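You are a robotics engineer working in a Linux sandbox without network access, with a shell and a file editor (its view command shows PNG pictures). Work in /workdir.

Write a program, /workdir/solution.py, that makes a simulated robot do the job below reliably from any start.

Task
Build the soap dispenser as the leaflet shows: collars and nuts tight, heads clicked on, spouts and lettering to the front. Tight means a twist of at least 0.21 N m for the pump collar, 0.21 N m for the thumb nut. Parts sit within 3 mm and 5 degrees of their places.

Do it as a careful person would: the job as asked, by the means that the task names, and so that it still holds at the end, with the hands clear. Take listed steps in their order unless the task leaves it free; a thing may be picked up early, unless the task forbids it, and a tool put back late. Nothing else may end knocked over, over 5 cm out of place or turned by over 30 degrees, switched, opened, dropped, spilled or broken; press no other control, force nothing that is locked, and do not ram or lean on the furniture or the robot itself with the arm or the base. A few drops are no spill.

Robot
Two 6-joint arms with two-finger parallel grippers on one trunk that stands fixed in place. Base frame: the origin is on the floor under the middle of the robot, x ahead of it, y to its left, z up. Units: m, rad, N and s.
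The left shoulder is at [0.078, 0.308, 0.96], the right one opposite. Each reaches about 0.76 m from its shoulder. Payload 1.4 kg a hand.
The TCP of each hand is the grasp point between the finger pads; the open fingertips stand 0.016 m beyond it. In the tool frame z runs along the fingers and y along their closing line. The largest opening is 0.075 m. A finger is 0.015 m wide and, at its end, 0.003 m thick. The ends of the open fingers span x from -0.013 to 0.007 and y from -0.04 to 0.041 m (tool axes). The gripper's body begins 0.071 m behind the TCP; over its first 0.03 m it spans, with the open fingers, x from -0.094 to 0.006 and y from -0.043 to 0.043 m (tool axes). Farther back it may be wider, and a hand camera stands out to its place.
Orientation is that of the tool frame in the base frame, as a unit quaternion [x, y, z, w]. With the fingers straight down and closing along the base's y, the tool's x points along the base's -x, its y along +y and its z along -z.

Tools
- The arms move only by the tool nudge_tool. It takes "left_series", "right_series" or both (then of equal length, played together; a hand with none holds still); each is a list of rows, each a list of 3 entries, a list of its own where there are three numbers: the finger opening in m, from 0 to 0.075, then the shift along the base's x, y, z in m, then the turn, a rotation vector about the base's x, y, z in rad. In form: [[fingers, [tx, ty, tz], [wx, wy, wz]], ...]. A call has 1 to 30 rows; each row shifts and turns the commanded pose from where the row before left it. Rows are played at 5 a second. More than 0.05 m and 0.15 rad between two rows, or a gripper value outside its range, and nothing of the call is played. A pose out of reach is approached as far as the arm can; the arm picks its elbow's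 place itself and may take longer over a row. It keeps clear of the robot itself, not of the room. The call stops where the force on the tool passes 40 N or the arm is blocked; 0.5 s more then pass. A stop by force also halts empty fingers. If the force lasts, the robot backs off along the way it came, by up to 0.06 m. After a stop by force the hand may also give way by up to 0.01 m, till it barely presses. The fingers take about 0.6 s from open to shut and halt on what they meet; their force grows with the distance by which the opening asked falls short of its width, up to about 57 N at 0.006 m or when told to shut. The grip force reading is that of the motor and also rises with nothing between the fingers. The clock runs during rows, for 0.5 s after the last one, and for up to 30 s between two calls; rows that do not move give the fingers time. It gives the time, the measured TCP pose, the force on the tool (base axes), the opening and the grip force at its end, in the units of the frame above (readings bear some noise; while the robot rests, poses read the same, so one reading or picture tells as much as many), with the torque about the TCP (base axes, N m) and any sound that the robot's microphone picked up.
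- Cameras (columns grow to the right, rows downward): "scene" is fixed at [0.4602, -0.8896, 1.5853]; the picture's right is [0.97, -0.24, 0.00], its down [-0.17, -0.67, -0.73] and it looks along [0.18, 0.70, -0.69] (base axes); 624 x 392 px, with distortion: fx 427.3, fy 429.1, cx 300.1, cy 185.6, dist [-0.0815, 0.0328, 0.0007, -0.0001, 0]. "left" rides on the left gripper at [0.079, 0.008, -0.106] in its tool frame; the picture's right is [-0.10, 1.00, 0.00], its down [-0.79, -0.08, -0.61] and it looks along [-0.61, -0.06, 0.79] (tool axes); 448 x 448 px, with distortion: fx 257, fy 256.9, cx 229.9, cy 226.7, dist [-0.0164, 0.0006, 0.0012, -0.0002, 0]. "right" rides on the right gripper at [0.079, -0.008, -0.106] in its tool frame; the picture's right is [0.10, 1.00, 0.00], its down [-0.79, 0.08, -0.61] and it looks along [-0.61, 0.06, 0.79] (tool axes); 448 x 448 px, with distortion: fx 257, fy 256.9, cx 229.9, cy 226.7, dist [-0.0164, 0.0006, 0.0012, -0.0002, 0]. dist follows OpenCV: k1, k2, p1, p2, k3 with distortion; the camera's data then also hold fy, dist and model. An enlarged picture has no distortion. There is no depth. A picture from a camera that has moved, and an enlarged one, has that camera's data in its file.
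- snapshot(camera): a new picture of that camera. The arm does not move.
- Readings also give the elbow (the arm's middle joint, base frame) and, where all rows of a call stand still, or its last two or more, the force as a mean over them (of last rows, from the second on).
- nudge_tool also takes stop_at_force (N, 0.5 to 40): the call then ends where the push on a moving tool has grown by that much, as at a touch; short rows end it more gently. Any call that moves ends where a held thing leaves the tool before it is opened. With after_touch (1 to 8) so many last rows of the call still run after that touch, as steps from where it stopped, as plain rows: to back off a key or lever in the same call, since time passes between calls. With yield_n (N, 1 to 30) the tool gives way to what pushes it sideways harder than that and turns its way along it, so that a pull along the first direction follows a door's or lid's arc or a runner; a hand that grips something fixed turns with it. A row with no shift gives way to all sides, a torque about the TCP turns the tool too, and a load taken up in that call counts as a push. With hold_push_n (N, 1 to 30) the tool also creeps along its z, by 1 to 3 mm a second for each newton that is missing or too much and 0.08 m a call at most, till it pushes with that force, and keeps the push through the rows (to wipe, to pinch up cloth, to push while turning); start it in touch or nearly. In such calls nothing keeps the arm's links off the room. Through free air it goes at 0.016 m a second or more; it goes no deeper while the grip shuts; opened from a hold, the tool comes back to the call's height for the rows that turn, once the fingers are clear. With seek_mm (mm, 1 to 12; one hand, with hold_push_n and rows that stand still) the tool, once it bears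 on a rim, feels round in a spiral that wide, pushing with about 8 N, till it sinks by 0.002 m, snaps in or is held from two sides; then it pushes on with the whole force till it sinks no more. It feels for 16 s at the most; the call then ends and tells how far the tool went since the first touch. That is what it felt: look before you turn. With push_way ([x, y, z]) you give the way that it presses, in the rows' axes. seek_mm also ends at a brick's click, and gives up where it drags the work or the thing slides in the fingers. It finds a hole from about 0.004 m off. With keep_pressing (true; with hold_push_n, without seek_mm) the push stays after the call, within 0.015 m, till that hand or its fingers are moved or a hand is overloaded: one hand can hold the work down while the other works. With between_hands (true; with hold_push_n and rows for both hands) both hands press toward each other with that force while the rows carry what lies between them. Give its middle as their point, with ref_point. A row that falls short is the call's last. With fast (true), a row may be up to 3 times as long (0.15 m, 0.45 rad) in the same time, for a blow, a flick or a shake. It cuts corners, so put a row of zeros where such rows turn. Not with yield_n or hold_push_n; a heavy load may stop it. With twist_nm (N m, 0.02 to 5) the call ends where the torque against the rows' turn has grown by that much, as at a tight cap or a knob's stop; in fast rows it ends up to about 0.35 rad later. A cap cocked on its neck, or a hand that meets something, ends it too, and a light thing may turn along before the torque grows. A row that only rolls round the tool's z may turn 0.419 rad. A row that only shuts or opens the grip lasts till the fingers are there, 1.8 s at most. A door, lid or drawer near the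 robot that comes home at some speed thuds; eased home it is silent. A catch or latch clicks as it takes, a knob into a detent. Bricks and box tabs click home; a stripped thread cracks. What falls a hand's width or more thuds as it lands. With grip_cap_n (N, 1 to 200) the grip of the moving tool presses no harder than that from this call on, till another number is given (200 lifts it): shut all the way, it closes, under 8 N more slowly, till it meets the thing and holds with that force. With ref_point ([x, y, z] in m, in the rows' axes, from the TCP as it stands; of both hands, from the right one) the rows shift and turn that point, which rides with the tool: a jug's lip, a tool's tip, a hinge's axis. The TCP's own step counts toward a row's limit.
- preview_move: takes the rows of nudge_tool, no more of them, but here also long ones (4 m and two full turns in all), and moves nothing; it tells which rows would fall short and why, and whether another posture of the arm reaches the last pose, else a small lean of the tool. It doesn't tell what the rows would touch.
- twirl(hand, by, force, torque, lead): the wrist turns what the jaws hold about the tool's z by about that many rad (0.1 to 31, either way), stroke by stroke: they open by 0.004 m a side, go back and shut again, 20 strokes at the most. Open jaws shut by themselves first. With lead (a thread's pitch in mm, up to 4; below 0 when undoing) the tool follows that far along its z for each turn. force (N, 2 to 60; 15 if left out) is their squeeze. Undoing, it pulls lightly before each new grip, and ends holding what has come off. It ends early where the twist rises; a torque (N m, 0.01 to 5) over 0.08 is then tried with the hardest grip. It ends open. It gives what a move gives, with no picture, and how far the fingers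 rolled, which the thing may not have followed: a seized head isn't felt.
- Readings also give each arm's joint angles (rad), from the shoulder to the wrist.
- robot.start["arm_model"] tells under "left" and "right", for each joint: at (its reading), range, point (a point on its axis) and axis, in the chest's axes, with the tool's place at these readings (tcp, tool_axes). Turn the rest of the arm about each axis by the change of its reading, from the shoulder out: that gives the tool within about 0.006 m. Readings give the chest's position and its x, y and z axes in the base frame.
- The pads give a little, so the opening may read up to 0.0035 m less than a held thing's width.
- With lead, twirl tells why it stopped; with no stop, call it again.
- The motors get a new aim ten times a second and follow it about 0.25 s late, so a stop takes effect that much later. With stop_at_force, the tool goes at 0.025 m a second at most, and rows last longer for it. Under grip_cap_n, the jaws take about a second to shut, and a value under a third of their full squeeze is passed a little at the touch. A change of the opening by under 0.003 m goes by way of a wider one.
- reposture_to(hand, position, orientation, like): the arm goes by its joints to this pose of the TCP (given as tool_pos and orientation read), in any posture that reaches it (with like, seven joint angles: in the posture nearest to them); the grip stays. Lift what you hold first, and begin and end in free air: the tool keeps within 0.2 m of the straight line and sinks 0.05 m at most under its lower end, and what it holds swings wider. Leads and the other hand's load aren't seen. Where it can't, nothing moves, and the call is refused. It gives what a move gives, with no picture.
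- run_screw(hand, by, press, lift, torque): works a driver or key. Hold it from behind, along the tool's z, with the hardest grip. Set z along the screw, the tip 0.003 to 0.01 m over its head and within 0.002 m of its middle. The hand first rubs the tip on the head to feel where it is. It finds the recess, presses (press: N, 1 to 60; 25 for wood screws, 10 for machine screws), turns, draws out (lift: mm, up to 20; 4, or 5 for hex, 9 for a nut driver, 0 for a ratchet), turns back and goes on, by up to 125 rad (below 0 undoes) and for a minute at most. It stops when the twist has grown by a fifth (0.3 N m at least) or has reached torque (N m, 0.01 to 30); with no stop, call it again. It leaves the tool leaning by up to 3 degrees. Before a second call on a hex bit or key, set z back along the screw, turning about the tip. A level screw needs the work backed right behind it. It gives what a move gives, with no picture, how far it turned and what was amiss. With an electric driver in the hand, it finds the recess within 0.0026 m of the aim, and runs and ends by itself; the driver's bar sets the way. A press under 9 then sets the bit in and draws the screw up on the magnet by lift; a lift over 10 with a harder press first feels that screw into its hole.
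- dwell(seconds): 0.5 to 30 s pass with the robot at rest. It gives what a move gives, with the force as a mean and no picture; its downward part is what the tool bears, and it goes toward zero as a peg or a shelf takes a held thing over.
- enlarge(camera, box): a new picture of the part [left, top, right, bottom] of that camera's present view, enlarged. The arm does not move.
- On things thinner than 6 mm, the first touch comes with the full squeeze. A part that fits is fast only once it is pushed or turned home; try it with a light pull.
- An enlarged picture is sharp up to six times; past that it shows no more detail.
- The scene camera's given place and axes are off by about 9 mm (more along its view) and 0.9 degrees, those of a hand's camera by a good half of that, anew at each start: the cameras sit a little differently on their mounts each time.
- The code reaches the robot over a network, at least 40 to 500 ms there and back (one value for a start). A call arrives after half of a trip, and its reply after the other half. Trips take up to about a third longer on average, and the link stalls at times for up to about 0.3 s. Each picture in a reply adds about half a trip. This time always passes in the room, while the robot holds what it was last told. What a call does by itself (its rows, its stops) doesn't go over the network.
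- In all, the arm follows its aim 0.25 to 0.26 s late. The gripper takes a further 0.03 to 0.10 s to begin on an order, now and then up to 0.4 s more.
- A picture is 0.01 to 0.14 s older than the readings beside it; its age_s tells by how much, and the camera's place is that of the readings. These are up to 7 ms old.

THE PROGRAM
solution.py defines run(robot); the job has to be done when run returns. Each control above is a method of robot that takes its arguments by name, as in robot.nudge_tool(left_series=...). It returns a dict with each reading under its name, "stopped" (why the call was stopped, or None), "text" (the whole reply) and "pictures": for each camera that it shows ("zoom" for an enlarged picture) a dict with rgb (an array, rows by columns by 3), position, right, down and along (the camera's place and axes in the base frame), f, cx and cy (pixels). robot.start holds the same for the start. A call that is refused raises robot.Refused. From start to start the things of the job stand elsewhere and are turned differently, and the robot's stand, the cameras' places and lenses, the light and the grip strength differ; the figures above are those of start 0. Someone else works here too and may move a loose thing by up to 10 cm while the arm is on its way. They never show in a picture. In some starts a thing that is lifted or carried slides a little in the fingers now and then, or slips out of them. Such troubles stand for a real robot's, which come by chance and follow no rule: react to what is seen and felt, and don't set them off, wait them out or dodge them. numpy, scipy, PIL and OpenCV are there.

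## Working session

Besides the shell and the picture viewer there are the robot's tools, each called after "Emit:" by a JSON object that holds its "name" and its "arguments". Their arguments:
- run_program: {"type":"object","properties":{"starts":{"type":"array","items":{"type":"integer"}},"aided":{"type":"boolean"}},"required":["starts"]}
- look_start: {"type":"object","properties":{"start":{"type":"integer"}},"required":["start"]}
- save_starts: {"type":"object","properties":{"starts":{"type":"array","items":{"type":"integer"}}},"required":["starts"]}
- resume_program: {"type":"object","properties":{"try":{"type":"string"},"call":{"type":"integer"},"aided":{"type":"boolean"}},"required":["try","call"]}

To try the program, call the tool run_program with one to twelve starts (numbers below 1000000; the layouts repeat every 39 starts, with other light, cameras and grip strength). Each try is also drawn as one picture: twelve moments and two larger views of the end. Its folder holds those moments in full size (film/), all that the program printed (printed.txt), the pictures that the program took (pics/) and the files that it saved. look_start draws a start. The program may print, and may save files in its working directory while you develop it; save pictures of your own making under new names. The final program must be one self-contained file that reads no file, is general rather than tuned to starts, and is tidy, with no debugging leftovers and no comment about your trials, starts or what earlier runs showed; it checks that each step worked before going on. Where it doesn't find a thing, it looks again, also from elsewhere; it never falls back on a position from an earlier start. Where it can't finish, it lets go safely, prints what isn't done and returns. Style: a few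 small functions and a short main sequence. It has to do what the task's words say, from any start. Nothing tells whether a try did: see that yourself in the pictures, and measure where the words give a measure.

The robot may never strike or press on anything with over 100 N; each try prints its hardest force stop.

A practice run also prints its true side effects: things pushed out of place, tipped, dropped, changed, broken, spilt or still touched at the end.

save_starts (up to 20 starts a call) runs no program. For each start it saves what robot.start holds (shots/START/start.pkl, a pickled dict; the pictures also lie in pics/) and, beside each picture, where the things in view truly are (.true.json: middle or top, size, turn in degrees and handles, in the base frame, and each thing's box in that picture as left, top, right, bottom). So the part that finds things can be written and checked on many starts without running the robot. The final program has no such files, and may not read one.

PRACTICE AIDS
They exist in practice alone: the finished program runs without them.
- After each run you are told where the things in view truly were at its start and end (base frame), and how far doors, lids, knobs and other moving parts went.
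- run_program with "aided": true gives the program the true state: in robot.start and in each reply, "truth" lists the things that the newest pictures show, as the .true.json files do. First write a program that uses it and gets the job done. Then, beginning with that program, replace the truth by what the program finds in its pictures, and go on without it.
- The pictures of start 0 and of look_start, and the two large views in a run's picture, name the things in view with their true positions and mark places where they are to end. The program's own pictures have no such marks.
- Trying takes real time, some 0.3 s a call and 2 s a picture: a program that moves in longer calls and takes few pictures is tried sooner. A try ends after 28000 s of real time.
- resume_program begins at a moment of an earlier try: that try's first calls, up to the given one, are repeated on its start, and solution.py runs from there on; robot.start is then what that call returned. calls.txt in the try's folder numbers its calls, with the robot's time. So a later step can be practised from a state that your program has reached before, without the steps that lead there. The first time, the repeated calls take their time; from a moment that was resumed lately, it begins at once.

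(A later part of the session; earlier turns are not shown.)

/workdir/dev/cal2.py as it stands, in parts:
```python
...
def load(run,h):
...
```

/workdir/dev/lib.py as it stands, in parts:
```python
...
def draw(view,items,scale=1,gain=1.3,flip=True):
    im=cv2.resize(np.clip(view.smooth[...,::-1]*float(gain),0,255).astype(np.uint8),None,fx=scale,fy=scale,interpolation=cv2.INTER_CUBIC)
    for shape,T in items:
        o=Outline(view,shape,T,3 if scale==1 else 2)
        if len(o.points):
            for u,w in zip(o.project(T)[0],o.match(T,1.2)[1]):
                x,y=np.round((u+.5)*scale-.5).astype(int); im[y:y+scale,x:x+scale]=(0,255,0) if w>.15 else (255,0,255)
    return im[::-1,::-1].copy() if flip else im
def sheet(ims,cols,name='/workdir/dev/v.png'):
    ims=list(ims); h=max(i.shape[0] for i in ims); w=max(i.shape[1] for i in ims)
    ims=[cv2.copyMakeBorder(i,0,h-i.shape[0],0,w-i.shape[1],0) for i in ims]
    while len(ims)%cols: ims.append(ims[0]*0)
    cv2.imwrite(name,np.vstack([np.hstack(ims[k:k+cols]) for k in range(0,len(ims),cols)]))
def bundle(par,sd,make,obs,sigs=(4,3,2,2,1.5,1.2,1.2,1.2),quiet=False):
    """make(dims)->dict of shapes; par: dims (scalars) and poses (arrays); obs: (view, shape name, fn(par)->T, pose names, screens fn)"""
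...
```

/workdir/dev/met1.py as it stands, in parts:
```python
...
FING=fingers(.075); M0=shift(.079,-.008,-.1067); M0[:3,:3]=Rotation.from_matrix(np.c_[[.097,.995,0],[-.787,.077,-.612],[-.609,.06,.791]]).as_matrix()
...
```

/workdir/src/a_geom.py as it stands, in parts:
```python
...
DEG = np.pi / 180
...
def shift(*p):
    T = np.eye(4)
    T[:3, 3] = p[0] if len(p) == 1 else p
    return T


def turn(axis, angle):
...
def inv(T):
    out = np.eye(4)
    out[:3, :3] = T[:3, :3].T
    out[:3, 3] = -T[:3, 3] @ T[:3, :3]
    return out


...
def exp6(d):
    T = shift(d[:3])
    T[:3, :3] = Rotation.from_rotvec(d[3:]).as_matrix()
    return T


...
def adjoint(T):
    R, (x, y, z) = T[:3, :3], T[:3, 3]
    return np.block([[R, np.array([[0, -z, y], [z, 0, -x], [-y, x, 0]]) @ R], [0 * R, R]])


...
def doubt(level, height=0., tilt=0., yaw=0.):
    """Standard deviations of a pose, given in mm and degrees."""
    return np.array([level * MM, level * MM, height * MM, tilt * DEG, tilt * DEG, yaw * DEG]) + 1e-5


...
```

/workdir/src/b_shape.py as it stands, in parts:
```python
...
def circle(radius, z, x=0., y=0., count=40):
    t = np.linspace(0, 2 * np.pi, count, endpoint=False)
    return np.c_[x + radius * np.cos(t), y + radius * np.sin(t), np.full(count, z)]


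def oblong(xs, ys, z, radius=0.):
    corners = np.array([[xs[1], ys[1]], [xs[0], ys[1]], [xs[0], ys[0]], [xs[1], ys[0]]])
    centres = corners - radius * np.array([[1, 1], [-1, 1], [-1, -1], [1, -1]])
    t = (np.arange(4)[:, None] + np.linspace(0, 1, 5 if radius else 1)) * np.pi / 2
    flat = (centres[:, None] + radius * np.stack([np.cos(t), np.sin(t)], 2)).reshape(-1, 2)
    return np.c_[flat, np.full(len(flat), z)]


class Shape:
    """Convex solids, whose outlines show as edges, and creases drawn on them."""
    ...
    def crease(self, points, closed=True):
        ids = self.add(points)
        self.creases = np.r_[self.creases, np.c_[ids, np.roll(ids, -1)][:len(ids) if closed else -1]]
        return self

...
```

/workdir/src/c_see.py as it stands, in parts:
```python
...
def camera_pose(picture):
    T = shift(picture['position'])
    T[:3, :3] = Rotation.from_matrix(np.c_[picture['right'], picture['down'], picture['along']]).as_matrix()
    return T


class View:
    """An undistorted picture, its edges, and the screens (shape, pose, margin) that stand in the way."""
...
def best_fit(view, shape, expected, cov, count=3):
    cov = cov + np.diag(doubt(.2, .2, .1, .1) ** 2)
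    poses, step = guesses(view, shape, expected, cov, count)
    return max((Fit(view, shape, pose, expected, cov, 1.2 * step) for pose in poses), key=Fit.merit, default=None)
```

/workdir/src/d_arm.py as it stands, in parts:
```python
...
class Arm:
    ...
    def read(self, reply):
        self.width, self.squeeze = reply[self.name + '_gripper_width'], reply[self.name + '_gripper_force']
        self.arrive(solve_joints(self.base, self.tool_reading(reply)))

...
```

```bash
cd /workdir; cat dev/lib.py; echo ------; cat dev/met1.py; echo -----; cat dev/met2.py; echo -----; cat dev/e7.py; echo ----; cat dev/tr.py dev/mont.py dev/dump.py
```

```text
import pickle,glob,time,sys,os
_src=os.environ.get('SRC','abc')
for _f in sorted(glob.glob('/workdir/src/[%s]_*.py'%_src)): exec(compile(open(_f).read(),_f,'exec'),globals())
np.set_printoptions(precision=2,suppress=True,linewidth=200)
def draw(view,items,scale=1,gain=1.3,flip=True):
    im=cv2.resize(np.clip(view.smooth[...,::-1]*float(gain),0,255).astype(np.uint8),None,fx=scale,fy=scale,interpolation=cv2.INTER_CUBIC)
    for shape,T in items:
        o=Outline(view,shape,T,3 if scale==1 else 2)
        if len(o.points):
            for u,w in zip(o.project(T)[0],o.match(T,1.2)[1]):
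                x,y=np.round((u+.5)*scale-.5).astype(int); im[y:y+scale,x:x+scale]=(0,255,0) if w>.15 else (255,0,255)
    return im[::-1,::-1].copy() if flip else im
def sheet(ims,cols,name='/workdir/dev/v.png'):
    ims=list(ims); h=max(i.shape[0] for i in ims); w=max(i.shape[1] for i in ims)
    ims=[cv2.copyMakeBorder(i,0,h-i.shape[0],0,w-i.shape[1],0) for i in ims]
    while len(ims)%cols: ims.append(ims[0]*0)
    cv2.imwrite(name,np.vstack([np.hstack(ims[k:k+cols]) for k in range(0,len(ims),cols)]))
def bundle(par,sd,make,obs,sigs=(4,3,2,2,1.5,1.2,1.2,1.2),quiet=False):
    """make(dims)->dict of shapes; par: dims (scalars) and poses (arrays); obs: (view, shape name, fn(par)->T, pose names, screens fn)"""
    par={k:np.array(v,float) for k,v in par.items()}; p0={k:v.copy() for k,v in par.items()}; idx={}; n=0
    for k in sd: idx[k]=n; n+=par[k].size
    W=np.concatenate([np.ones(par[k].size)/np.ravel(sd[k])**2 for k in sd]); flat=lambda p:np.concatenate([p[k].ravel() for k in sd])
    dims=[k for k in sd if par[k].ndim==0]
    for sig in sigs:
        H=np.diag(W); g=-W*(flat(par)-flat(p0)); sc=[]; S=make(par); S2={k:make({**par,k:par[k]+.01}) for k in dims}
        for v,name,fn,names,scr in obs:
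            T=fn(par); v.screens=scr(par,S) if scr else []; o=Outline(v,S[name],T,3)
            if len(o.points)<5: continue
            U,N,_=o.project(T); d,w,Jp=o.match(T,sig); sc.append(w.mean()); cols=[]; J=[]; P=o.points
            for nm in names:
                if nm in sd:
                    for i in range(par[nm].size):
                        q=dict(par); q[nm]=par[nm].copy(); q[nm].flat[i]+=1e-6; J.append(Jp@log6(inv(T)@fn(q))/1e-6); cols.append(idx[nm]+i)
            for k in dims:
                if abs(S2[k][name].points-S[name].points).max()>0:
                    o.bind(S2[k][name]); J.append(((v.pixels(apply(T,o.points))-U)*N).sum(1)/.01); cols.append(idx[k])
            J=np.array(J).T; w=w/sig**2/2; H[np.ix_(cols,cols)]+=J.T@(J*w[:,None]); g[cols]+=J.T@(w*d)
        x=np.linalg.solve(H,g)
        for k in sd: par[k]=par[k]+x[idx[k]:idx[k]+par[k].size].reshape(par[k].shape)
    e=np.sqrt(np.diag(np.linalg.inv(H)))
    if not quiet: print('score %.2f'%np.mean(sc),' '.join('%s=%.2f(%.2f)'%(k,par[k],e[idx[k]]) for k in dims))
    return par
------
exec(open('/workdir/dev/lib.py').read())
D=dict(cr=15.4,cr2=14.5,ch=16.5,cc=1.5,chole=7,cb=0.,cx=-67,
 hr=12,hr2=11,hh=20,hc=1,hz=9,hn=7,hx=-125,sr=3,sz=15,sx=-27,sz2=15,ex=-36,ez=9,
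 nr=13.9,nr2=13,nh=14,nc=1,nhole=4.4,nx=-200,
 fr=11.5,fz=117,ft=2,ir=6.5,ih=17,ic=.8,tr=4,th=26,tc=.8,br=6.8,bz=-26,kz=-34,ur=2.1,uz=-113,
 mx0=-240,mx1=40,my=140,mr=8,rx=18,ry=100,rt=8,lw=8)
def tube(a,b,r):
    a,b=np.array(a,float),np.array(b,float); d=unit(b-a); c=circle(r,0,count=20); c=c[:,:1]*[0,1,0]+c[:,1:2]*np.cross(d,[0,1,0]); return a+c,b+c
def collar(s,p,x,y): s.lathe((p['cr'],0),(p['cr'],p['ch']-p['cc']),(p['cr2'],p['ch']),x=x,y=y,rims=[2]).crease(circle(p['chole'],p['ch'],x,y))
def nut(s,p,x,y): s.lathe((p['nr2'],0),(p['nr'],p['nc']),(p['nr'],p['nh']-p['nc']),(p['nr2'],p['nh']),x=x,y=y,rims=[3]).crease(circle(p['nhole'],p['nh'],x,y))
def head(s,p,x,y):
    s.lathe((p['hr'],p['hz']),(p['hr'],p['hh']-p['hc']),(p['hr2'],p['hh']),x=x,y=y,rims=[1,2]).lathe((p['hn'],0),(p['hn'],p['hz']),x=x,y=y)
    s.solid(*tube([x-11,y,p['sz']],[x+p['sx'],y,p['sz2']],p['sr'])).solid(*tube([x+p['sx'],y,p['sz2']],[x+p['ex'],y,p['ez']],p['sr']))
def insert(s,p,x,y,z):
    s.lathe((p['fr'],z),(p['fr'],z+p['ft']),x=x,y=y,rims=[1]).lathe((p['ir'],z+p['ft']),(p['ir'],z+p['ih']-p['ic']),(p['ir']-p['ic'],z+p['ih']),x=x,y=y)
    s.lathe((p['tr'],z+p['ih']),(p['tr'],z+p['th']-p['tc']),(p['tr']-p['tc'],z+p['th']),x=x,y=y)
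    s.lathe((p['br'],z),(p['br'],z+p['bz']),(p['ur'],z+p['kz']),x=x,y=y).lathe((p['ur'],z+p['kz']),(p['ur'],z+p['uz']),x=x,y=y)
def make(p):
    s=Shape()
    for k in(-1,0,1): collar(s,p,p['cx'],70*k); head(s,p,p['hx'],70*k); insert(s,p,0,62*k,p['fz'])
    for k in(-1,1):
        nut(s,p,p['nx'],35*k); s.box((-p['rx'],p['rx']),sorted((k*p['ry'],k*(p['ry']-p['lw']))),(0,p['fz']-p['rt']))
    s.box((-p['rx'],p['rx']),(-p['ry'],p['ry']),(p['fz']-p['rt'],p['fz']),3)
    s.crease(oblong((p['mx0'],p['mx1']),(-p['my'],p['my']),0,p['mr']))
    return {'m':s}
def fingers(w):
    s=Shape()
    for k in(-1,1):
        y=w*500
        for P in([(7,0,16),(-8,0,16),(7,3,16),(-8,3,16),(7,0,-15),(7,9,-15),(-40,0,-15),(-40,6,-15)],[(7,0,-15),(7,9,-15),(-40,0,-15),(-40,6,-15),(7,0,-50),(7,30,-50),(-90,0,-50),(-90,20,-50)],[(7,0,-50),(7,30,-50),(-90,0,-50),(-90,20,-50),(7,0,-71),(7,30,-71),(-90,0,-71),(-90,20,-71)]):
            s.solid((np.array(P)+[0,y,0])*[1,k,1])
    return s.solid(oblong((-94,10),(-45,45),-62),oblong((-94,10),(-45,45),-100))
FING=fingers(.075); M0=shift(.079,-.008,-.1067); M0[:3,:3]=Rotation.from_matrix(np.c_[[.097,.995,0],[-.787,.077,-.612],[-.609,.06,.791]]).as_matrix()
if __name__=='__main__':
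    groups=[]
    for run,Xy in(('010_start12',(.495,-.385)),('010_start11',(.595,-.385)),('010_start1',(.545,-.385))):
        L,_=pickle.load(open(f'/workdir/runs/{run}/log.pkl','rb'))
        for e in L[6:23]:
            if e['tag']=='mat': groups.append((shift(*Xy,.758),[]))
            groups[-1][1].append(e['pic'])
    L=pickle.load(open('/workdir/runs/005_start12/log.pkl','rb'))
    for i in(17,23,29,35): groups.append((shift(.495,-.385,.758),[L[i+k]['pic'] for k in(2,0,1,3,4)]))
    S=make(D)['m']; out=[]; ims=[]
    for W,pics in groups:
        vs=[View(p) for p in pics]; T0=inv(camera_pose(pics[0]))@W; t0=time.time()
        for v in vs: v.screens=[(FING,inv(M0),.005)]
        A=adjoint(inv(T0)); cov=A@np.diag(doubt(6,6,3,3)**2)@A.T+np.diag(doubt(2,2,1,2)**2)
        v=min(vs,key=lambda v:v.focus); f=best_fit(v,S,T0,cov,8); T=f.pose; f=best_fit(v,S,T,np.diag(doubt(3,3,1,1)**2),4); print('%.2f %.1fs'%(f.score,time.time()-t0),end=' | ')
        out.append((pics,f.pose,f.score)); ims.append(draw(v,[(S,f.pose)]))
    pickle.dump(out,open('/tmp/met1.pkl','wb')); sheet(ims[:5]+ims[5:8]+ims[-4:],4)
-----
__name__='x'; exec(open('/workdir/dev/met1.py').read())
G=pickle.load(open('/tmp/met1.pkl','rb'))
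D.update(mx0=-231,mx1=25,my=120,fz=119,rt=7,sr=3.4,hn=6.5,ex=-37,ez=10,ih=16,th=24)
try: D.update(pickle.load(open('/tmp/D.pkl','rb')))
except: pass
exec(sys.argv[1] if len(sys.argv)>1 else '')
par=dict(D); sd={k:1.5 for k in D if k!='cb'}; obs=[]
for k in('mx0','mx1','my','mr'): sd[k]=5
for g,(pics,T,sc) in enumerate(G):
    if g in(7,8,9,10,12,13): continue
    par['g%d'%g]=np.zeros(6); sd['g%d'%g]=np.array([.003]*3+[.02]*3)
    for p in pics:
        A=inv(camera_pose(p))@camera_pose(pics[0])@T
        obs.append((View(p),'m',lambda q,A=A,g=g:A@exp6(q['g%d'%g]),['g%d'%g],lambda q,S:[(FING,inv(M0),.006)]))
par=bundle(par,sd,make,obs,sigs=(5,4,3,2,1.5,1.2,1.2))
pickle.dump({k:float(par[k]) for k in D},open('/tmp/D.pkl','wb')); S=make(par)['m']
pickle.dump([(pics,T@exp6(par.get('g%d'%g,np.zeros(6))),sc) for g,(pics,T,sc) in enumerate(G)],open('/tmp/met1.pkl','wb'))
sheet([draw(obs[i][0],[(S,obs[i][2](par))]) for i in(0,2,3,6,7,8,-17,-16,-12,-9,-8,-2)],4)
-----
import pickle
WIDEST=.075
def camera_pose(p):
    T=shift(np.array(p['position'])); T[:3,:3]=Rotation.from_matrix(np.c_[p['right'],p['down'],p['along']]).as_matrix(); return T
np.set_printoptions(precision=1,suppress=True,linewidth=200)
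def run(robot):
    belief=Belief(); A={n:Arm(robot,belief,n) for n in('left','right')}; log=[]; rng=np.random.default_rng(2); L,R=A['left'],A['right']
    T={}
    def note(r):
        for t in r['truth']: T[t['name'],tuple(t['centre'])]=t
    note(robot.start)
    def H(p,y,t): return hand_at(np.array(p),y*DEG,t*DEG)
    def zoom(a,P,size,tag):
        u=apply(inv(a.camera.pose()),P); r=np.clip(size/2*257/u[2],38,223); c=np.clip(u[:2]/u[2]*257+[230,227],r,447-r)
        rep=robot.enlarge(camera=a.name,box=[float(v) for v in(*(c-r),*(c+r))]); p=rep['pictures']['zoom']; note(rep)
        log.append(dict(cam=a.name,pic=p,tag=tag,mount=a.mount,way=a.way,width=a.width,q=a.q))
    for a in(L,R): a.sweep([H([.28,a.base[1]*1.3,1.05],0,15)],hold=4)
    for a in(L,R):
        for w in(.075,.04,.015):
            a.grip(w); zoom(a,apply(a.pose(),[0,0,0]),w+.05,'finger')
        a.grip(.075)
    def get(n): return sorted([np.array(t['centre']) for t in T.values() if n in t['name']],key=lambda c:c[1])
    def view(a,P,yaw,pitch,dist,off=20):
        G=H([0,0,0],yaw,pitch); d=G[:3,:3]@[-np.sin(off*DEG),0,np.cos(off*DEG)]
        G[:3,3]=P-d*dist-apply(G,a.mount[:3,3])
        if a.slack(G)<.03 or G[2,3]<(.93 if G[0,3]>P[0]+.07 or a is L else .83): print('skip',G[:3,3]*100); return False
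        a.sweep([G],hold=4); return True
    ins=get('insert')[1]; zoom(R,ins-[.2,0,.07],.3,'mat')
    nut=ins+[-.2,.035,-.066]; head=ins+[-.13,0,-.063]; col=ins+[-.067,0,-.065]
    for yaw,pit,d in((0,0,.22),(-60,15,.22),(60,15,.22),(0,25,.25)):
        if view(R,head,yaw,pit,d):
            zoom(R,head,.3,'mat'); zoom(R,nut,.06,'nut'); zoom(R,head,.08,'head'); zoom(R,col,.06,'collar')
    R.sweep([H([.28,-.4,1.05],0,15)])
    for t in list(T.values()):
        if 'refill' in t['name'] and t['centre'][0]<.63 and t['centre'][1]>.1:
            P=np.array(t['centre']); az=np.arctan2(P[1]-.3,P[0]-.06)/DEG
            for yaw,pit,d in((az,10,.34),(az+50,25,.34),(az-50,25,.34)):
                if view(L,P,yaw,pit,d): zoom(L,P,.17,'bottle'); log[-1]['t']=t
    P=get('lock bar')[0]
    for yaw,pit,d in((0,0,.3),(-70,10,.32),(50,10,.32)):
        if view(L,P,yaw,pit,d): zoom(L,P+[.04,0,0],.36,'lmat'); zoom(L,P+[0,-.1,0],.11,'bar')
    pickle.dump((log,list(T.values())),open('log.pkl','wb'))
    send=Arm.send; a=L
    def spy(s,c,**k):
        r=send(s,c,**k); now=s.pose(); print('   t%.1f'%r['time'],'miss',gap(now,target)*1e3,'lag',s.lag()*1e3,'way',s.way.astype(int)); return r
    Arm.send=spy
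    for k in range(6):
        target=H([rng.uniform(.38,.48),rng.uniform(.05,.3),.97],rng.uniform(-50,20),rng.uniform(15,40))
        if a.slack(target)<.05: continue
        a.sweep([shift(0,0,.025)@target]) if a.slack(shift(0,0,.025)@target)>0 else 0; a.slide(target); print(a.settle(target,np.zeros(3),doubt(.3,1.5,.7,1)))
        target=shift(0,0,-.015)@target; a.slide(target)
----
import json,pickle,sys,numpy as np
for s in range(20):
    T={}
    for c in('scene','left','right'):
        for t in json.load(open(f'shots/{s}/pics/000_{c}.true.json'))['things']:
            T[(t['name'],tuple(t['centre']))]=t
    st=pickle.load(open(f'shots/{s}/start.pkl','rb'))
    sc=st['pictures']['scene']
    print('==',s,'scene',np.round(sc['position'],2),int(sc['f']),sc['rgb'].shape,'L',np.round(st['left_tool_pos'],2),'R',np.round(st['right_tool_pos'],2),st['pictures']['left']['f'], st['pictures']['left']['rgb'].shape)
    seen=set()
    for (n,c),t in sorted(T.items()):
        if n in seen or n in('pump collar','pump head'): continue
        seen.add(n)
        print('  ',n[:14],c,t['yaw'],t['tilt'],end=';')
    print()
import sys,cv2,numpy as np
# mont.py out cols gain files...
out,cols,gain=sys.argv[1],int(sys.argv[2]),float(sys.argv[3])
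ims=[cv2.imread(f) for f in sys.argv[4:]]
h=max(i.shape[0] for i in ims);w=max(i.shape[1] for i in ims)
T=[]
for i,f in zip(ims,sys.argv[4:]):
    c=np.zeros((h,w,3),np.uint8);c[:i.shape[0],:i.shape[1]]=np.clip(i*gain,0,255)
    cv2.putText(c,f.split('/')[-1][:-4],(3,12),0,.4,(0,255,255),1);T.append(c)
while len(T)%cols:T.append(T[0]*0)
cv2.imwrite(out,np.vstack([np.hstack(T[k:k+cols]) for k in range(0,len(T),cols)]))
import sys,pickle,cv2,os,numpy as np
L=pickle.load(open(sys.argv[1]+'/log.pkl','rb')); os.makedirs('dev/d',exist_ok=True)
for i,e in enumerate(L):
    im=e['pic']['rgb'][...,::-1]
    if e['cam']!='scene': im=im[::-1,::-1]
    cv2.imwrite('dev/d/%d.png'%i,im); print(i,e['tag'],end='; ')
```

View /workdir/start0/pics/000_scene.png

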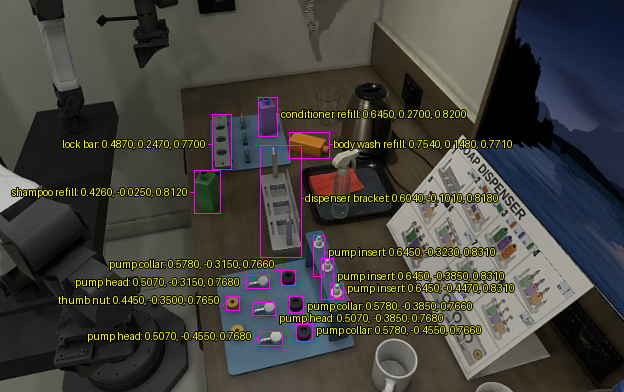

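View /workdir/dev/leaf.png

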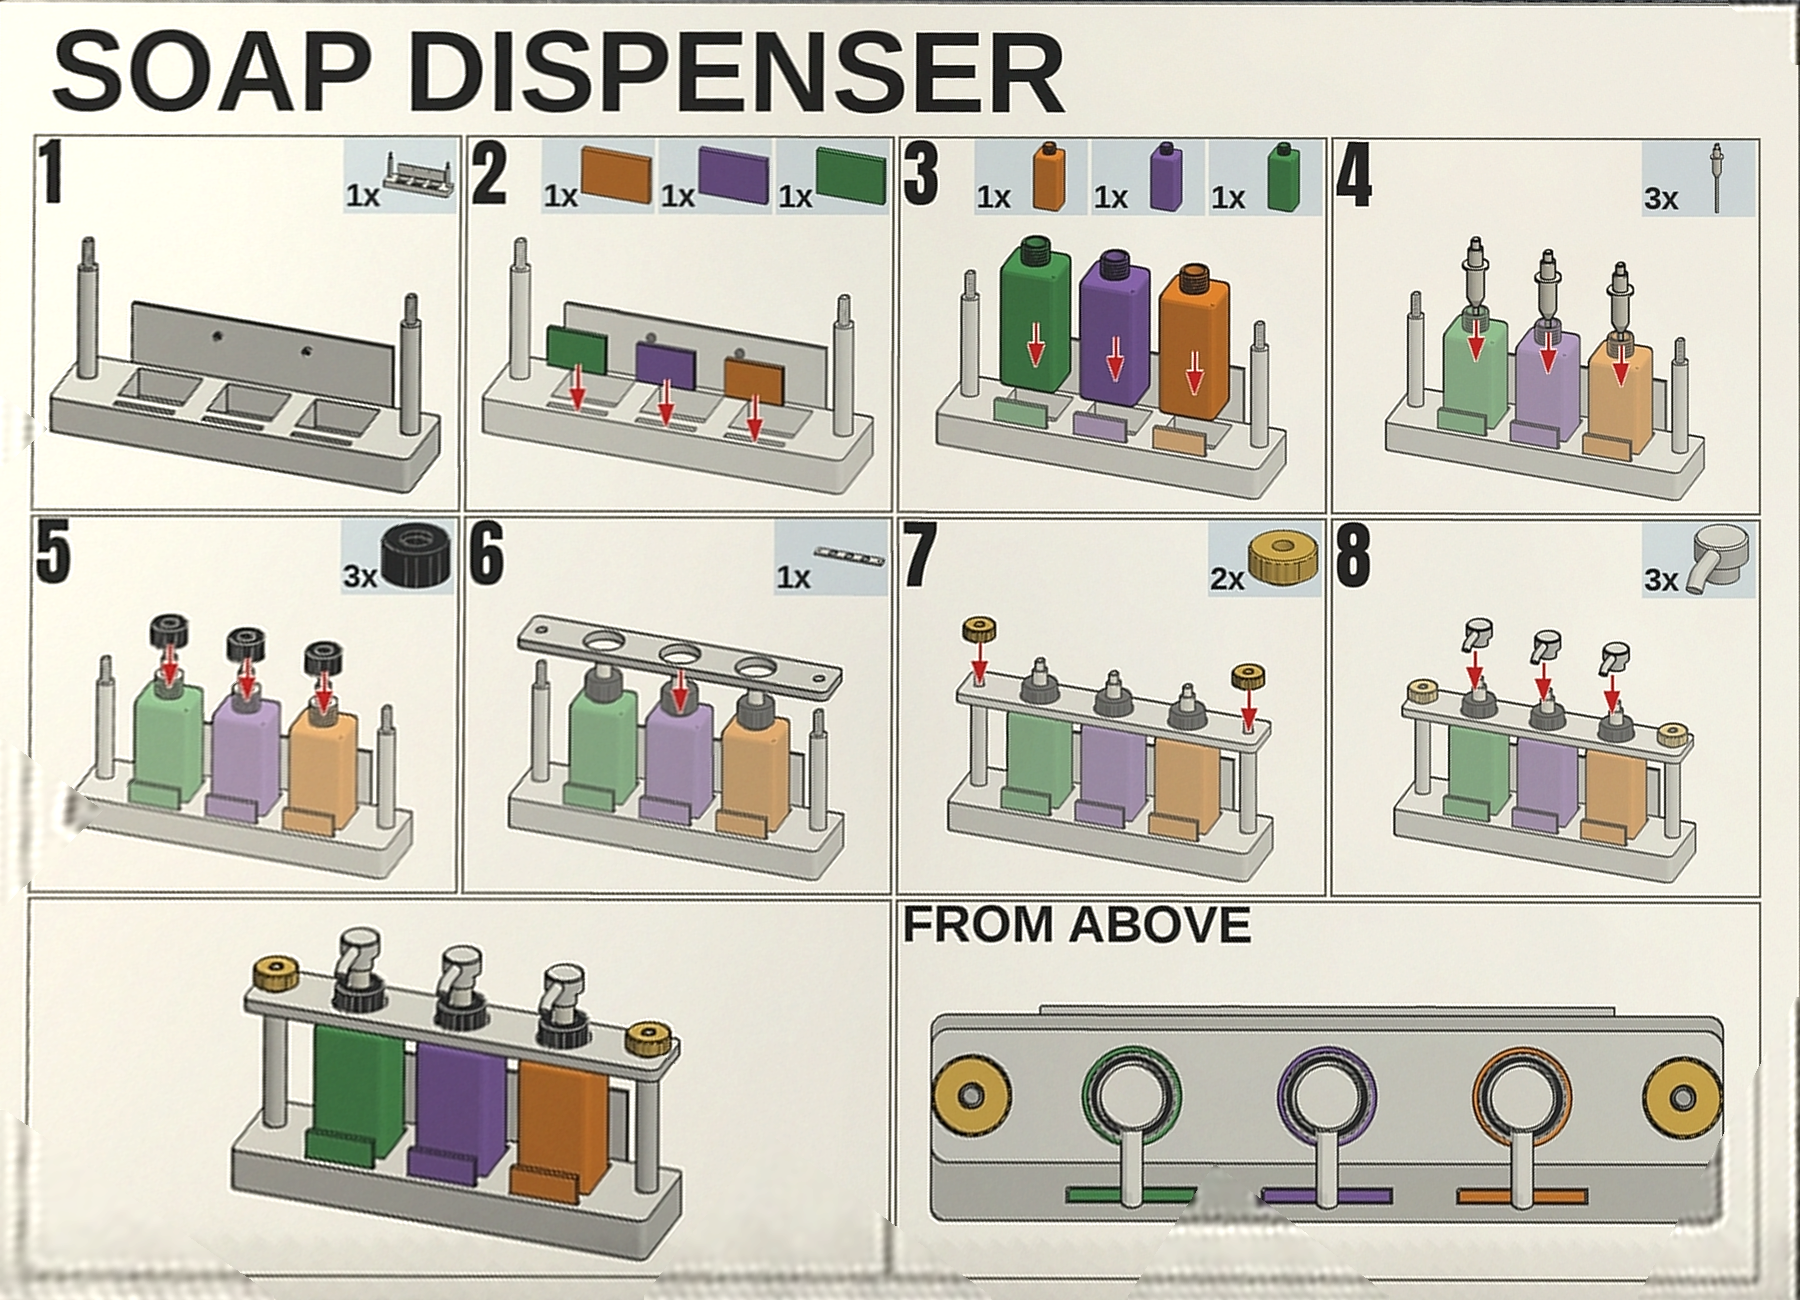

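```bash
cd /workdir; python3 dev/dump.py runs/010_start12; python3 dev/mont.py dev/v.png 4 1.3 dev/d/{23,24,25,26,27,28,29,30,31,32,33}.png dev/d/0.png 2>&1; python3 - <<'E'
import pickle
L,T=pickle.load(open('runs/010_start12/log.pkl','rb'))
print()
for t in T: print(t['name'],t['centre'],t['size'],t['yaw'],t['tilt'])
E
```

```text
dispenser bracket [0.444, -0.091, 0.818] [0.276, 0.074, 0.136] -94.0 0
shampoo plate [0.378, 0.225, 0.773] [0.044, 0.004, 0.03] -90.0 0
shampoo refill [0.588, 0.215, 0.774] [0.048, 0.042, 0.124] -10.0 90
pump insert [0.495, -0.323, 0.831] [0.023, 0.023, 0.139] -90.0 0
conditioner plate [0.378, 0.135, 0.773] [0.044, 0.004, 0.03] -90.0 0
conditioner refill [0.587, 0.281, 0.771] [0.048, 0.042, 0.124] -122.0 90
pump insert [0.495, -0.385, 0.831] [0.023, 0.023, 0.139] -90.0 0
body wash plate [0.378, 0.315, 0.773] [0.044, 0.004, 0.03] -90.0 0
body wash refill [0.279, -0.031, 0.812] [0.048, 0.042, 0.124] 15.0 0
pump insert [0.495, -0.447, 0.831] [0.023, 0.023, 0.139] -90.0 0
lock bar [0.303, 0.225, 0.77] [0.276, 0.046, 0.008] -90.0 0
pump collar [0.428, -0.315, 0.766] [0.031, 0.031, 0.017] -90.0 0
pump head [0.357, -0.315, 0.768] [0.024, 0.05, 0.02] -90.0 0
pump collar [0.428, -0.385, 0.766] [0.031, 0.031, 0.017] -90.0 0
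pump head [0.357, -0.385, 0.768] [0.024, 0.05, 0.02] -90.0 0
pump collar [0.428, -0.455, 0.766] [0.031, 0.031, 0.017] -90.0 0Traceback (most recent call last):
  File "/workdir/dev/dump.py", line 4, in <module>
    im=e['pic']['rgb'][...,::-1]
       ~^^^^^^^
TypeError: list indices must be integers or slices, not str
```

View /workdir/dev/v.png

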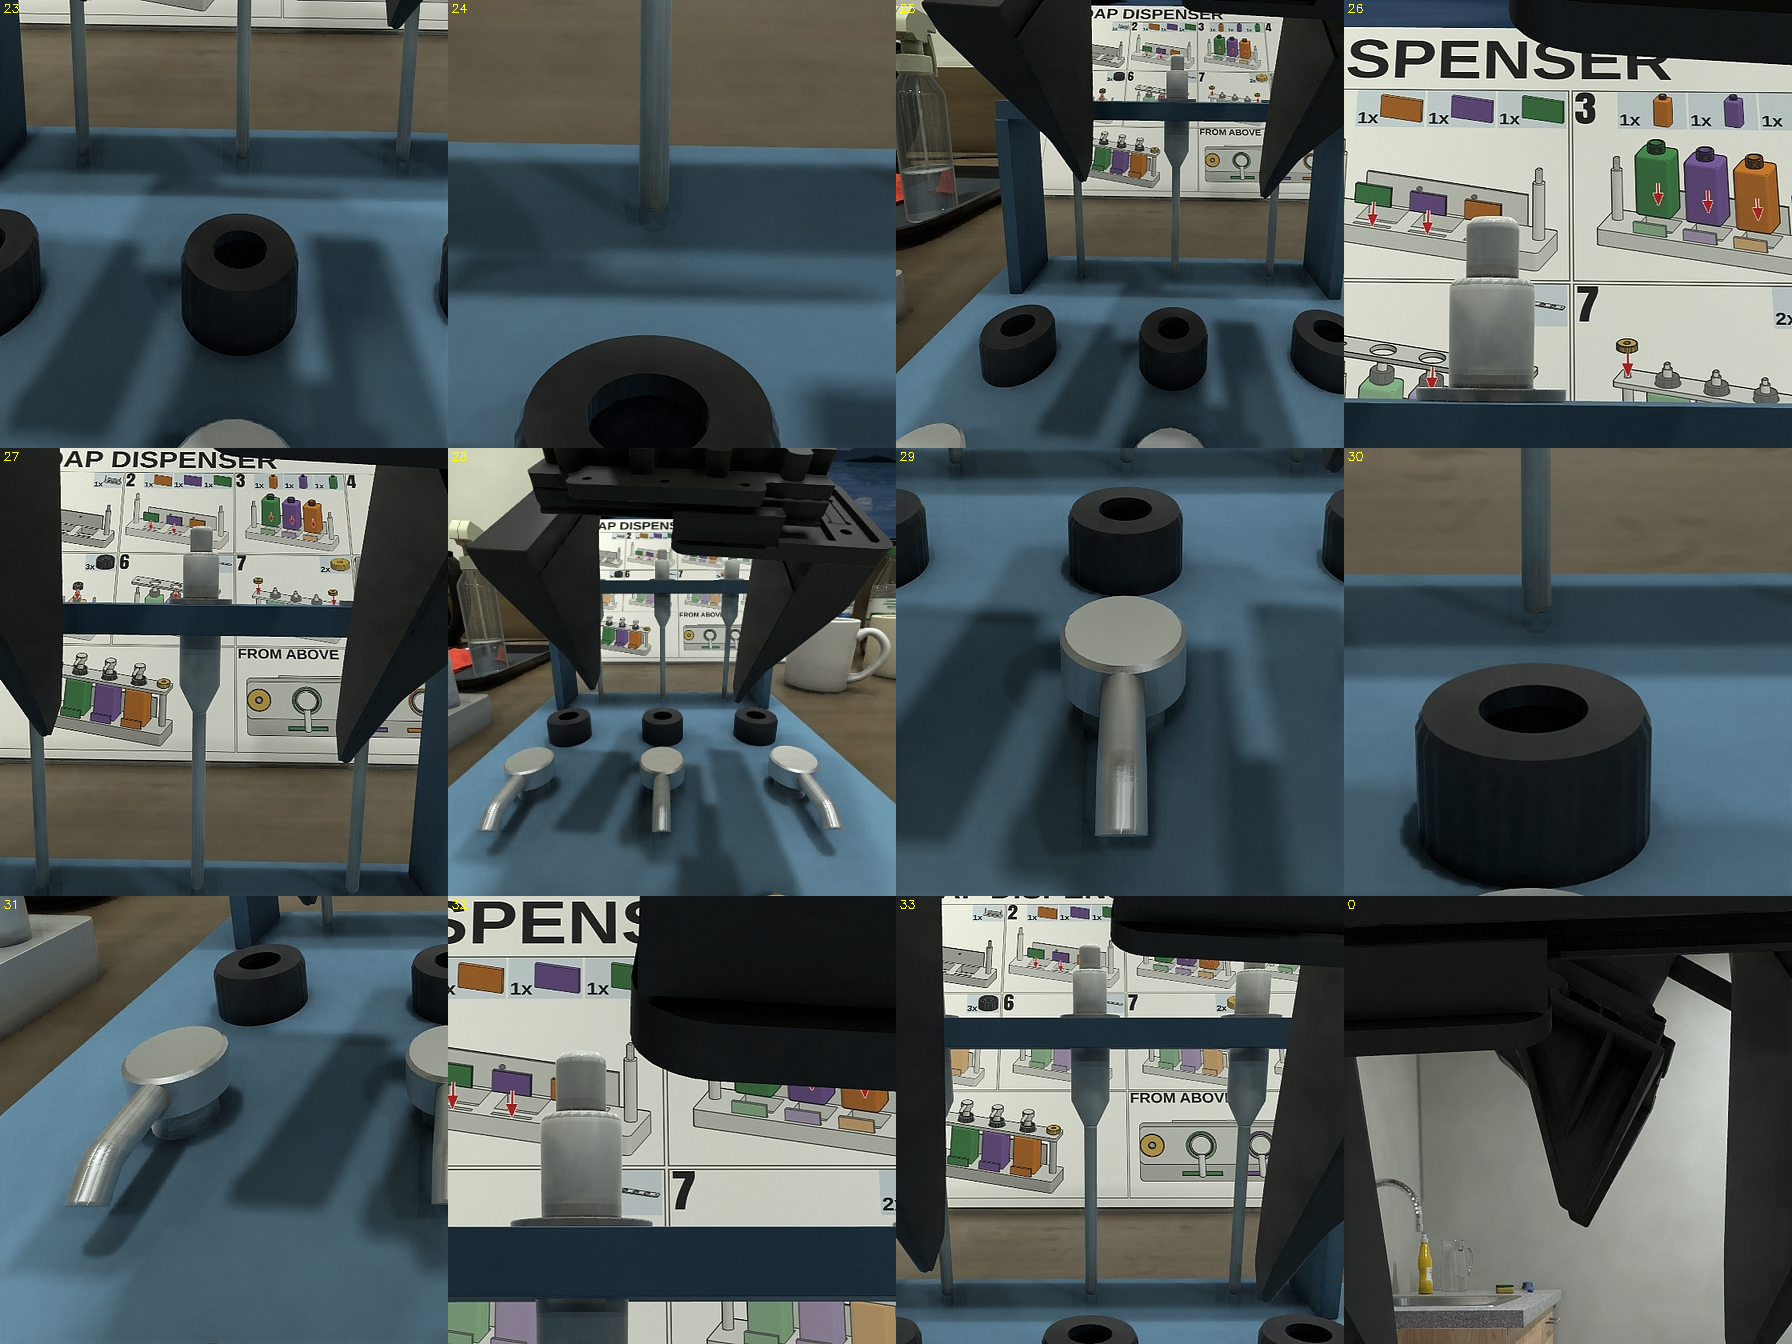

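```bash
cd /workdir; sed -i "s/^L=pickle.load(open(sys.argv\[1\]+'\/log.pkl','rb'));/L=pickle.load(open(sys.argv[1]+'\/log.pkl','rb')); L=L[0] if isinstance(L,tuple) else L;/" dev/dump.py; python3 dev/dump.py runs/010_start12; python3 dev/mont.py dev/v.png 4 1.3 dev/d/{23,24,25,26,27,28,29,30,31,32,33}.png dev/d/0.png 2>&1; echo; for s in 1 11; do python3 - <<E
import pickle
L,T=pickle.load(open('runs/010_start$s/log.pkl','rb'))
print([(i,e['tag']) for i,e in enumerate(L) if i>22])
E
done
```

```text
0 finger; 1 finger; 2 finger; 3 finger; 4 finger; 5 finger; 6 mat; 7 mat; 8 nut; 9 head; 10 collar; 11 mat; 12 nut; 13 head; 14 collar; 15 mat; 16 nut; 17 head; 18 collar; 19 mat; 20 nut; 21 head; 22 collar; 23 bottle; 24 bottle; 25 bottle; 26 bottle; 27 bottle; 28 lmat; 29 bar; 30 lmat; 31 bar; 32 lmat; 33 bar; 
[(23, 'lmat'), (24, 'bar'), (25, 'lmat'), (26, 'bar'), (27, 'lmat'), (28, 'bar')]
[(23, 'bottle'), (24, 'bottle'), (25, 'bottle'), (26, 'lmat'), (27, 'bar'), (28, 'lmat'), (29, 'bar'), (30, 'lmat'), (31, 'bar')]
```

View /workdir/dev/v.png

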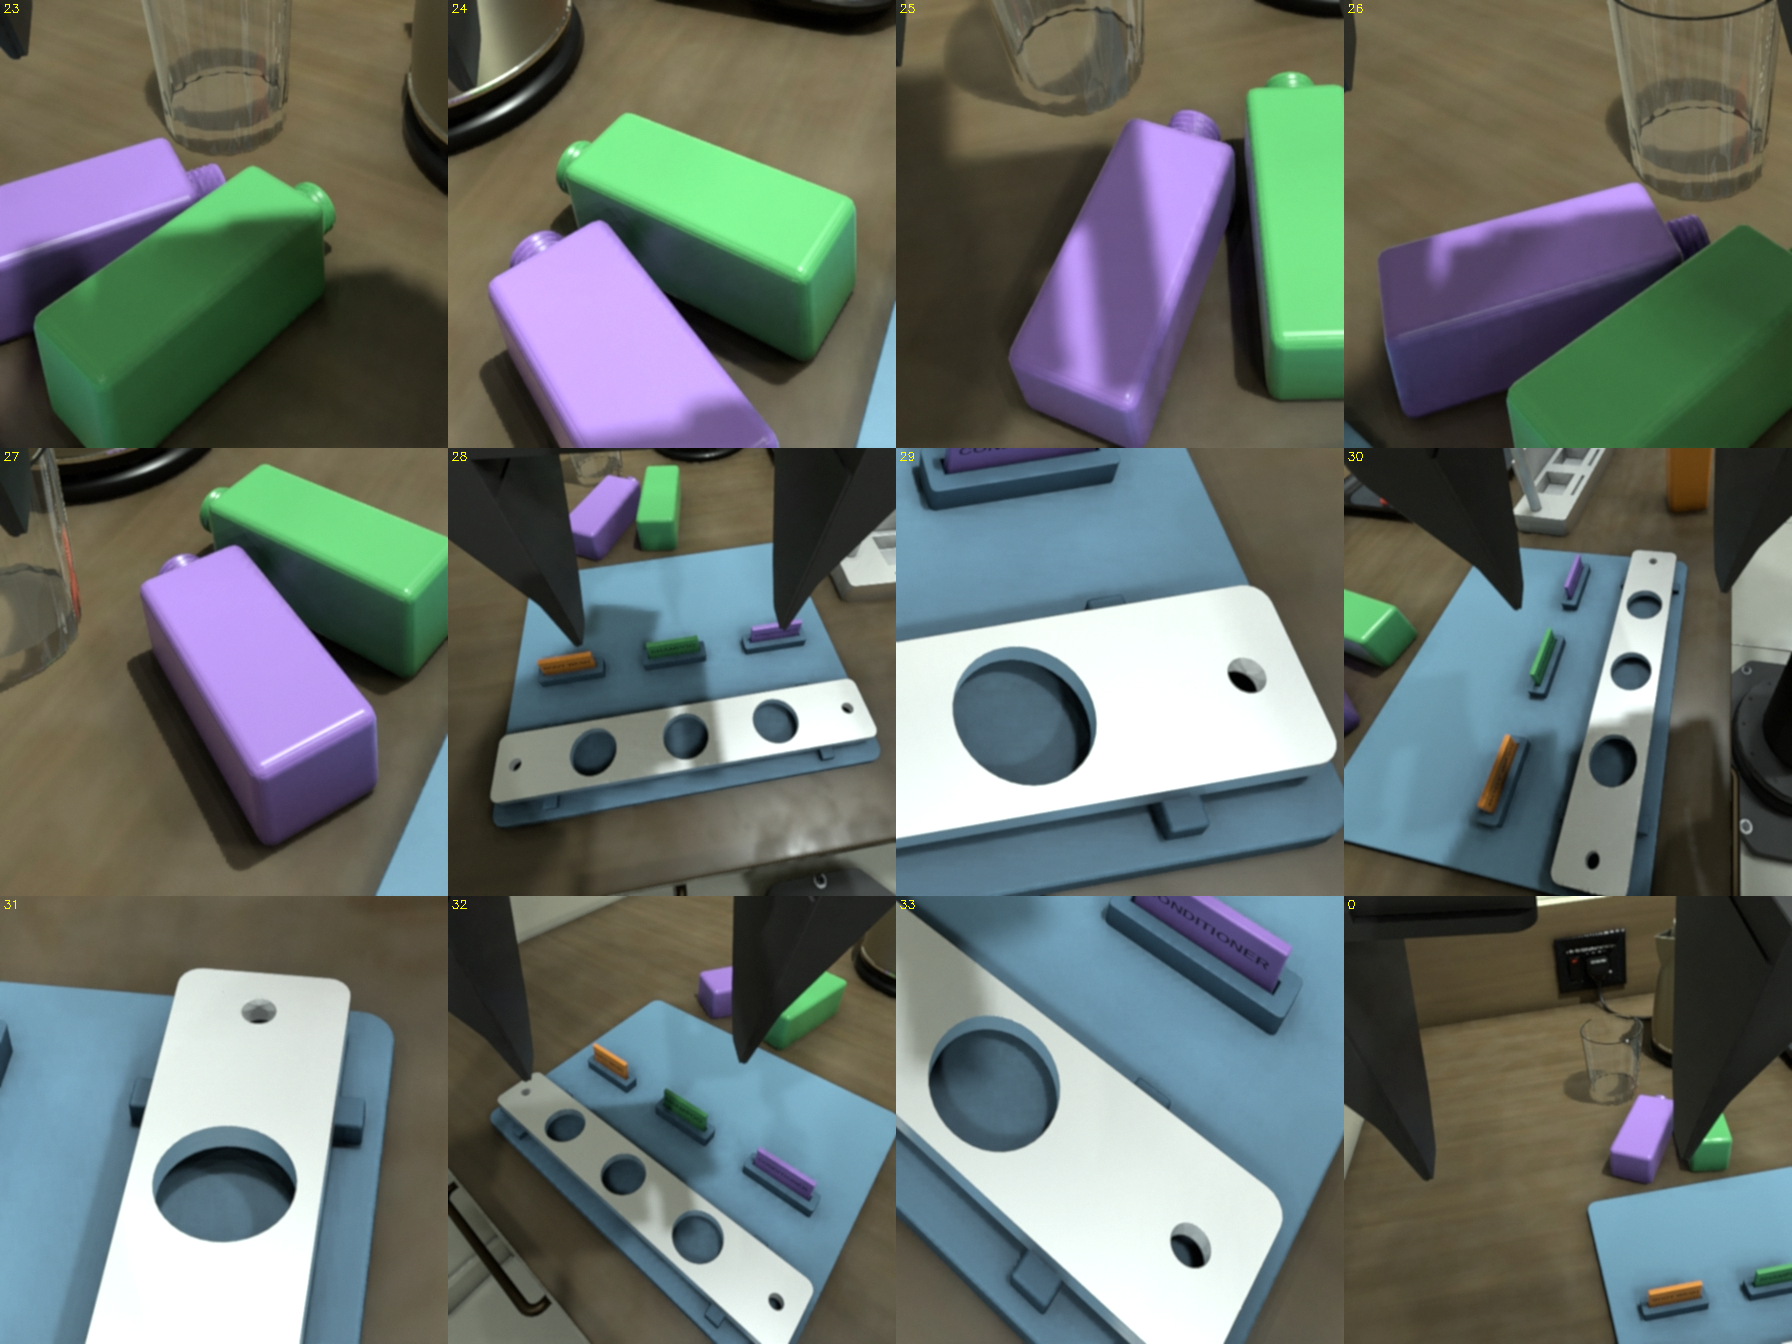

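```bash
cd /workdir; cat > dev/met3.py <<'E'
__name__='x'; exec(open('/workdir/dev/met1.py').read())
D=dict(bw=23,bl=138,br=7,z0=8,z1=16,hr=17.2,sr=4.8,sy=124,hy=68,px=75,py=90,pt=2,pw=22,ph=30,ox=7,oy=27,oh=10,ry=100,rw=5,rx=32,mx0=-40,mx1=210,my=135,mr=8)
def make(p):
    s=Shape()
    s.box((-p['bw'],p['bw']),(-p['bl'],p['bl']),(p['z0'],p['z1']),p['br'])
    for k in(-1,0,1):
        s.crease(circle(p['hr'],p['z1'],0,k*p['hy']))
        s.box((p['px']-p['pt'],p['px']+p['pt']),(k*p['py']-p['pw'],k*p['py']+p['pw']),(0,p['ph']))
        s.box((p['px']-p['ox'],p['px']+p['ox']),(k*p['py']-p['oy'],k*p['py']+p['oy']),(0,p['oh']),2)
    for k in(-1,1):
        s.crease(circle(p['sr'],p['z1'],0,k*p['sy'])); s.box((-p['rx'],p['rx']),(k*p['ry']-p['rw'],k*p['ry']+p['rw']),(0,p['z0']))
    s.crease(oblong((p['mx0'],p['mx1']),(-p['my'],p['my']),0,p['mr']))
    return {'m':s}
S=make(D)['m']; par=dict(D); sd={k:1.5 for k in D if k not in('bl','py')}; obs=[]; g=0
for k in('mx0','mx1','my','mr','rx'): sd[k]=6
for run in('010_start12','010_start11','010_start1'):
    L,T=pickle.load(open(f'/workdir/runs/{run}/log.pkl','rb')); t=[t for t in T if t['name']=='lock bar'][0]
    W=shift(*t['centre'][:2],.758)@turn(Z,(t['yaw']+90)*DEG)
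    for i,e in enumerate(L):
        if e['tag']!='lmat': continue
        vs=[View(e['pic']),View(L[i+1]['pic'])]
        for v in vs: v.screens=[(FING,inv(e['mount']),.006)]
        T0=inv(camera_pose(e['pic']))@W; A=adjoint(inv(T0)); cov=A@np.diag(doubt(6,6,3,3)**2)@A.T+np.diag(doubt(2,2,1,2)**2)
        f=best_fit(vs[0],S,T0,cov,8); f=best_fit(vs[0],S,f.pose,np.diag(doubt(3,3,1,1)**2),4); print('%.2f'%f.score,end=' ')
        par['g%d'%g]=np.zeros(6); sd['g%d'%g]=np.array([.003]*3+[.02]*3)
        for v in vs: obs.append((v,'m',lambda q,A=f.pose,g=g:A@exp6(q['g%d'%g]),['g%d'%g],lambda q,S,m=e['mount']:[(FING,inv(m),.006)]))
        g+=1
par=bundle(par,sd,make,obs,sigs=(7,6,5,4,3,2,1.5,1.2,1.2)); S=make(par)['m']
sheet([draw(o[0],[(S,o[2](par))]) for o in obs[:12]],4)
E
time python3 dev/met3.py
```

```text
0.33 0.43 0.32 0.39 0.48 0.38 0.40 0.50 0.39 score 0.54 bw=22.96(0.01) br=5.94(0.09) z0=8.64(0.08) z1=16.51(0.07) hr=17.13(0.01) sr=4.56(0.03) sy=124.00(0.04) hy=68.02(0.03) px=75.00(0.07) pt=1.88(0.03) pw=21.80(0.05) ph=29.76(0.11) ox=7.69(0.06) oy=27.72(0.05) oh=10.81(0.07) ry=99.63(0.05) rw=4.91(0.04) rx=29.70(0.03) mx0=-35.03(0.02) mx1=203.81(0.21) my=142.28(0.04) mr=9.59(0.24)
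real	0m28.495s
user	0m34.672s
sys	0m0.651s
```

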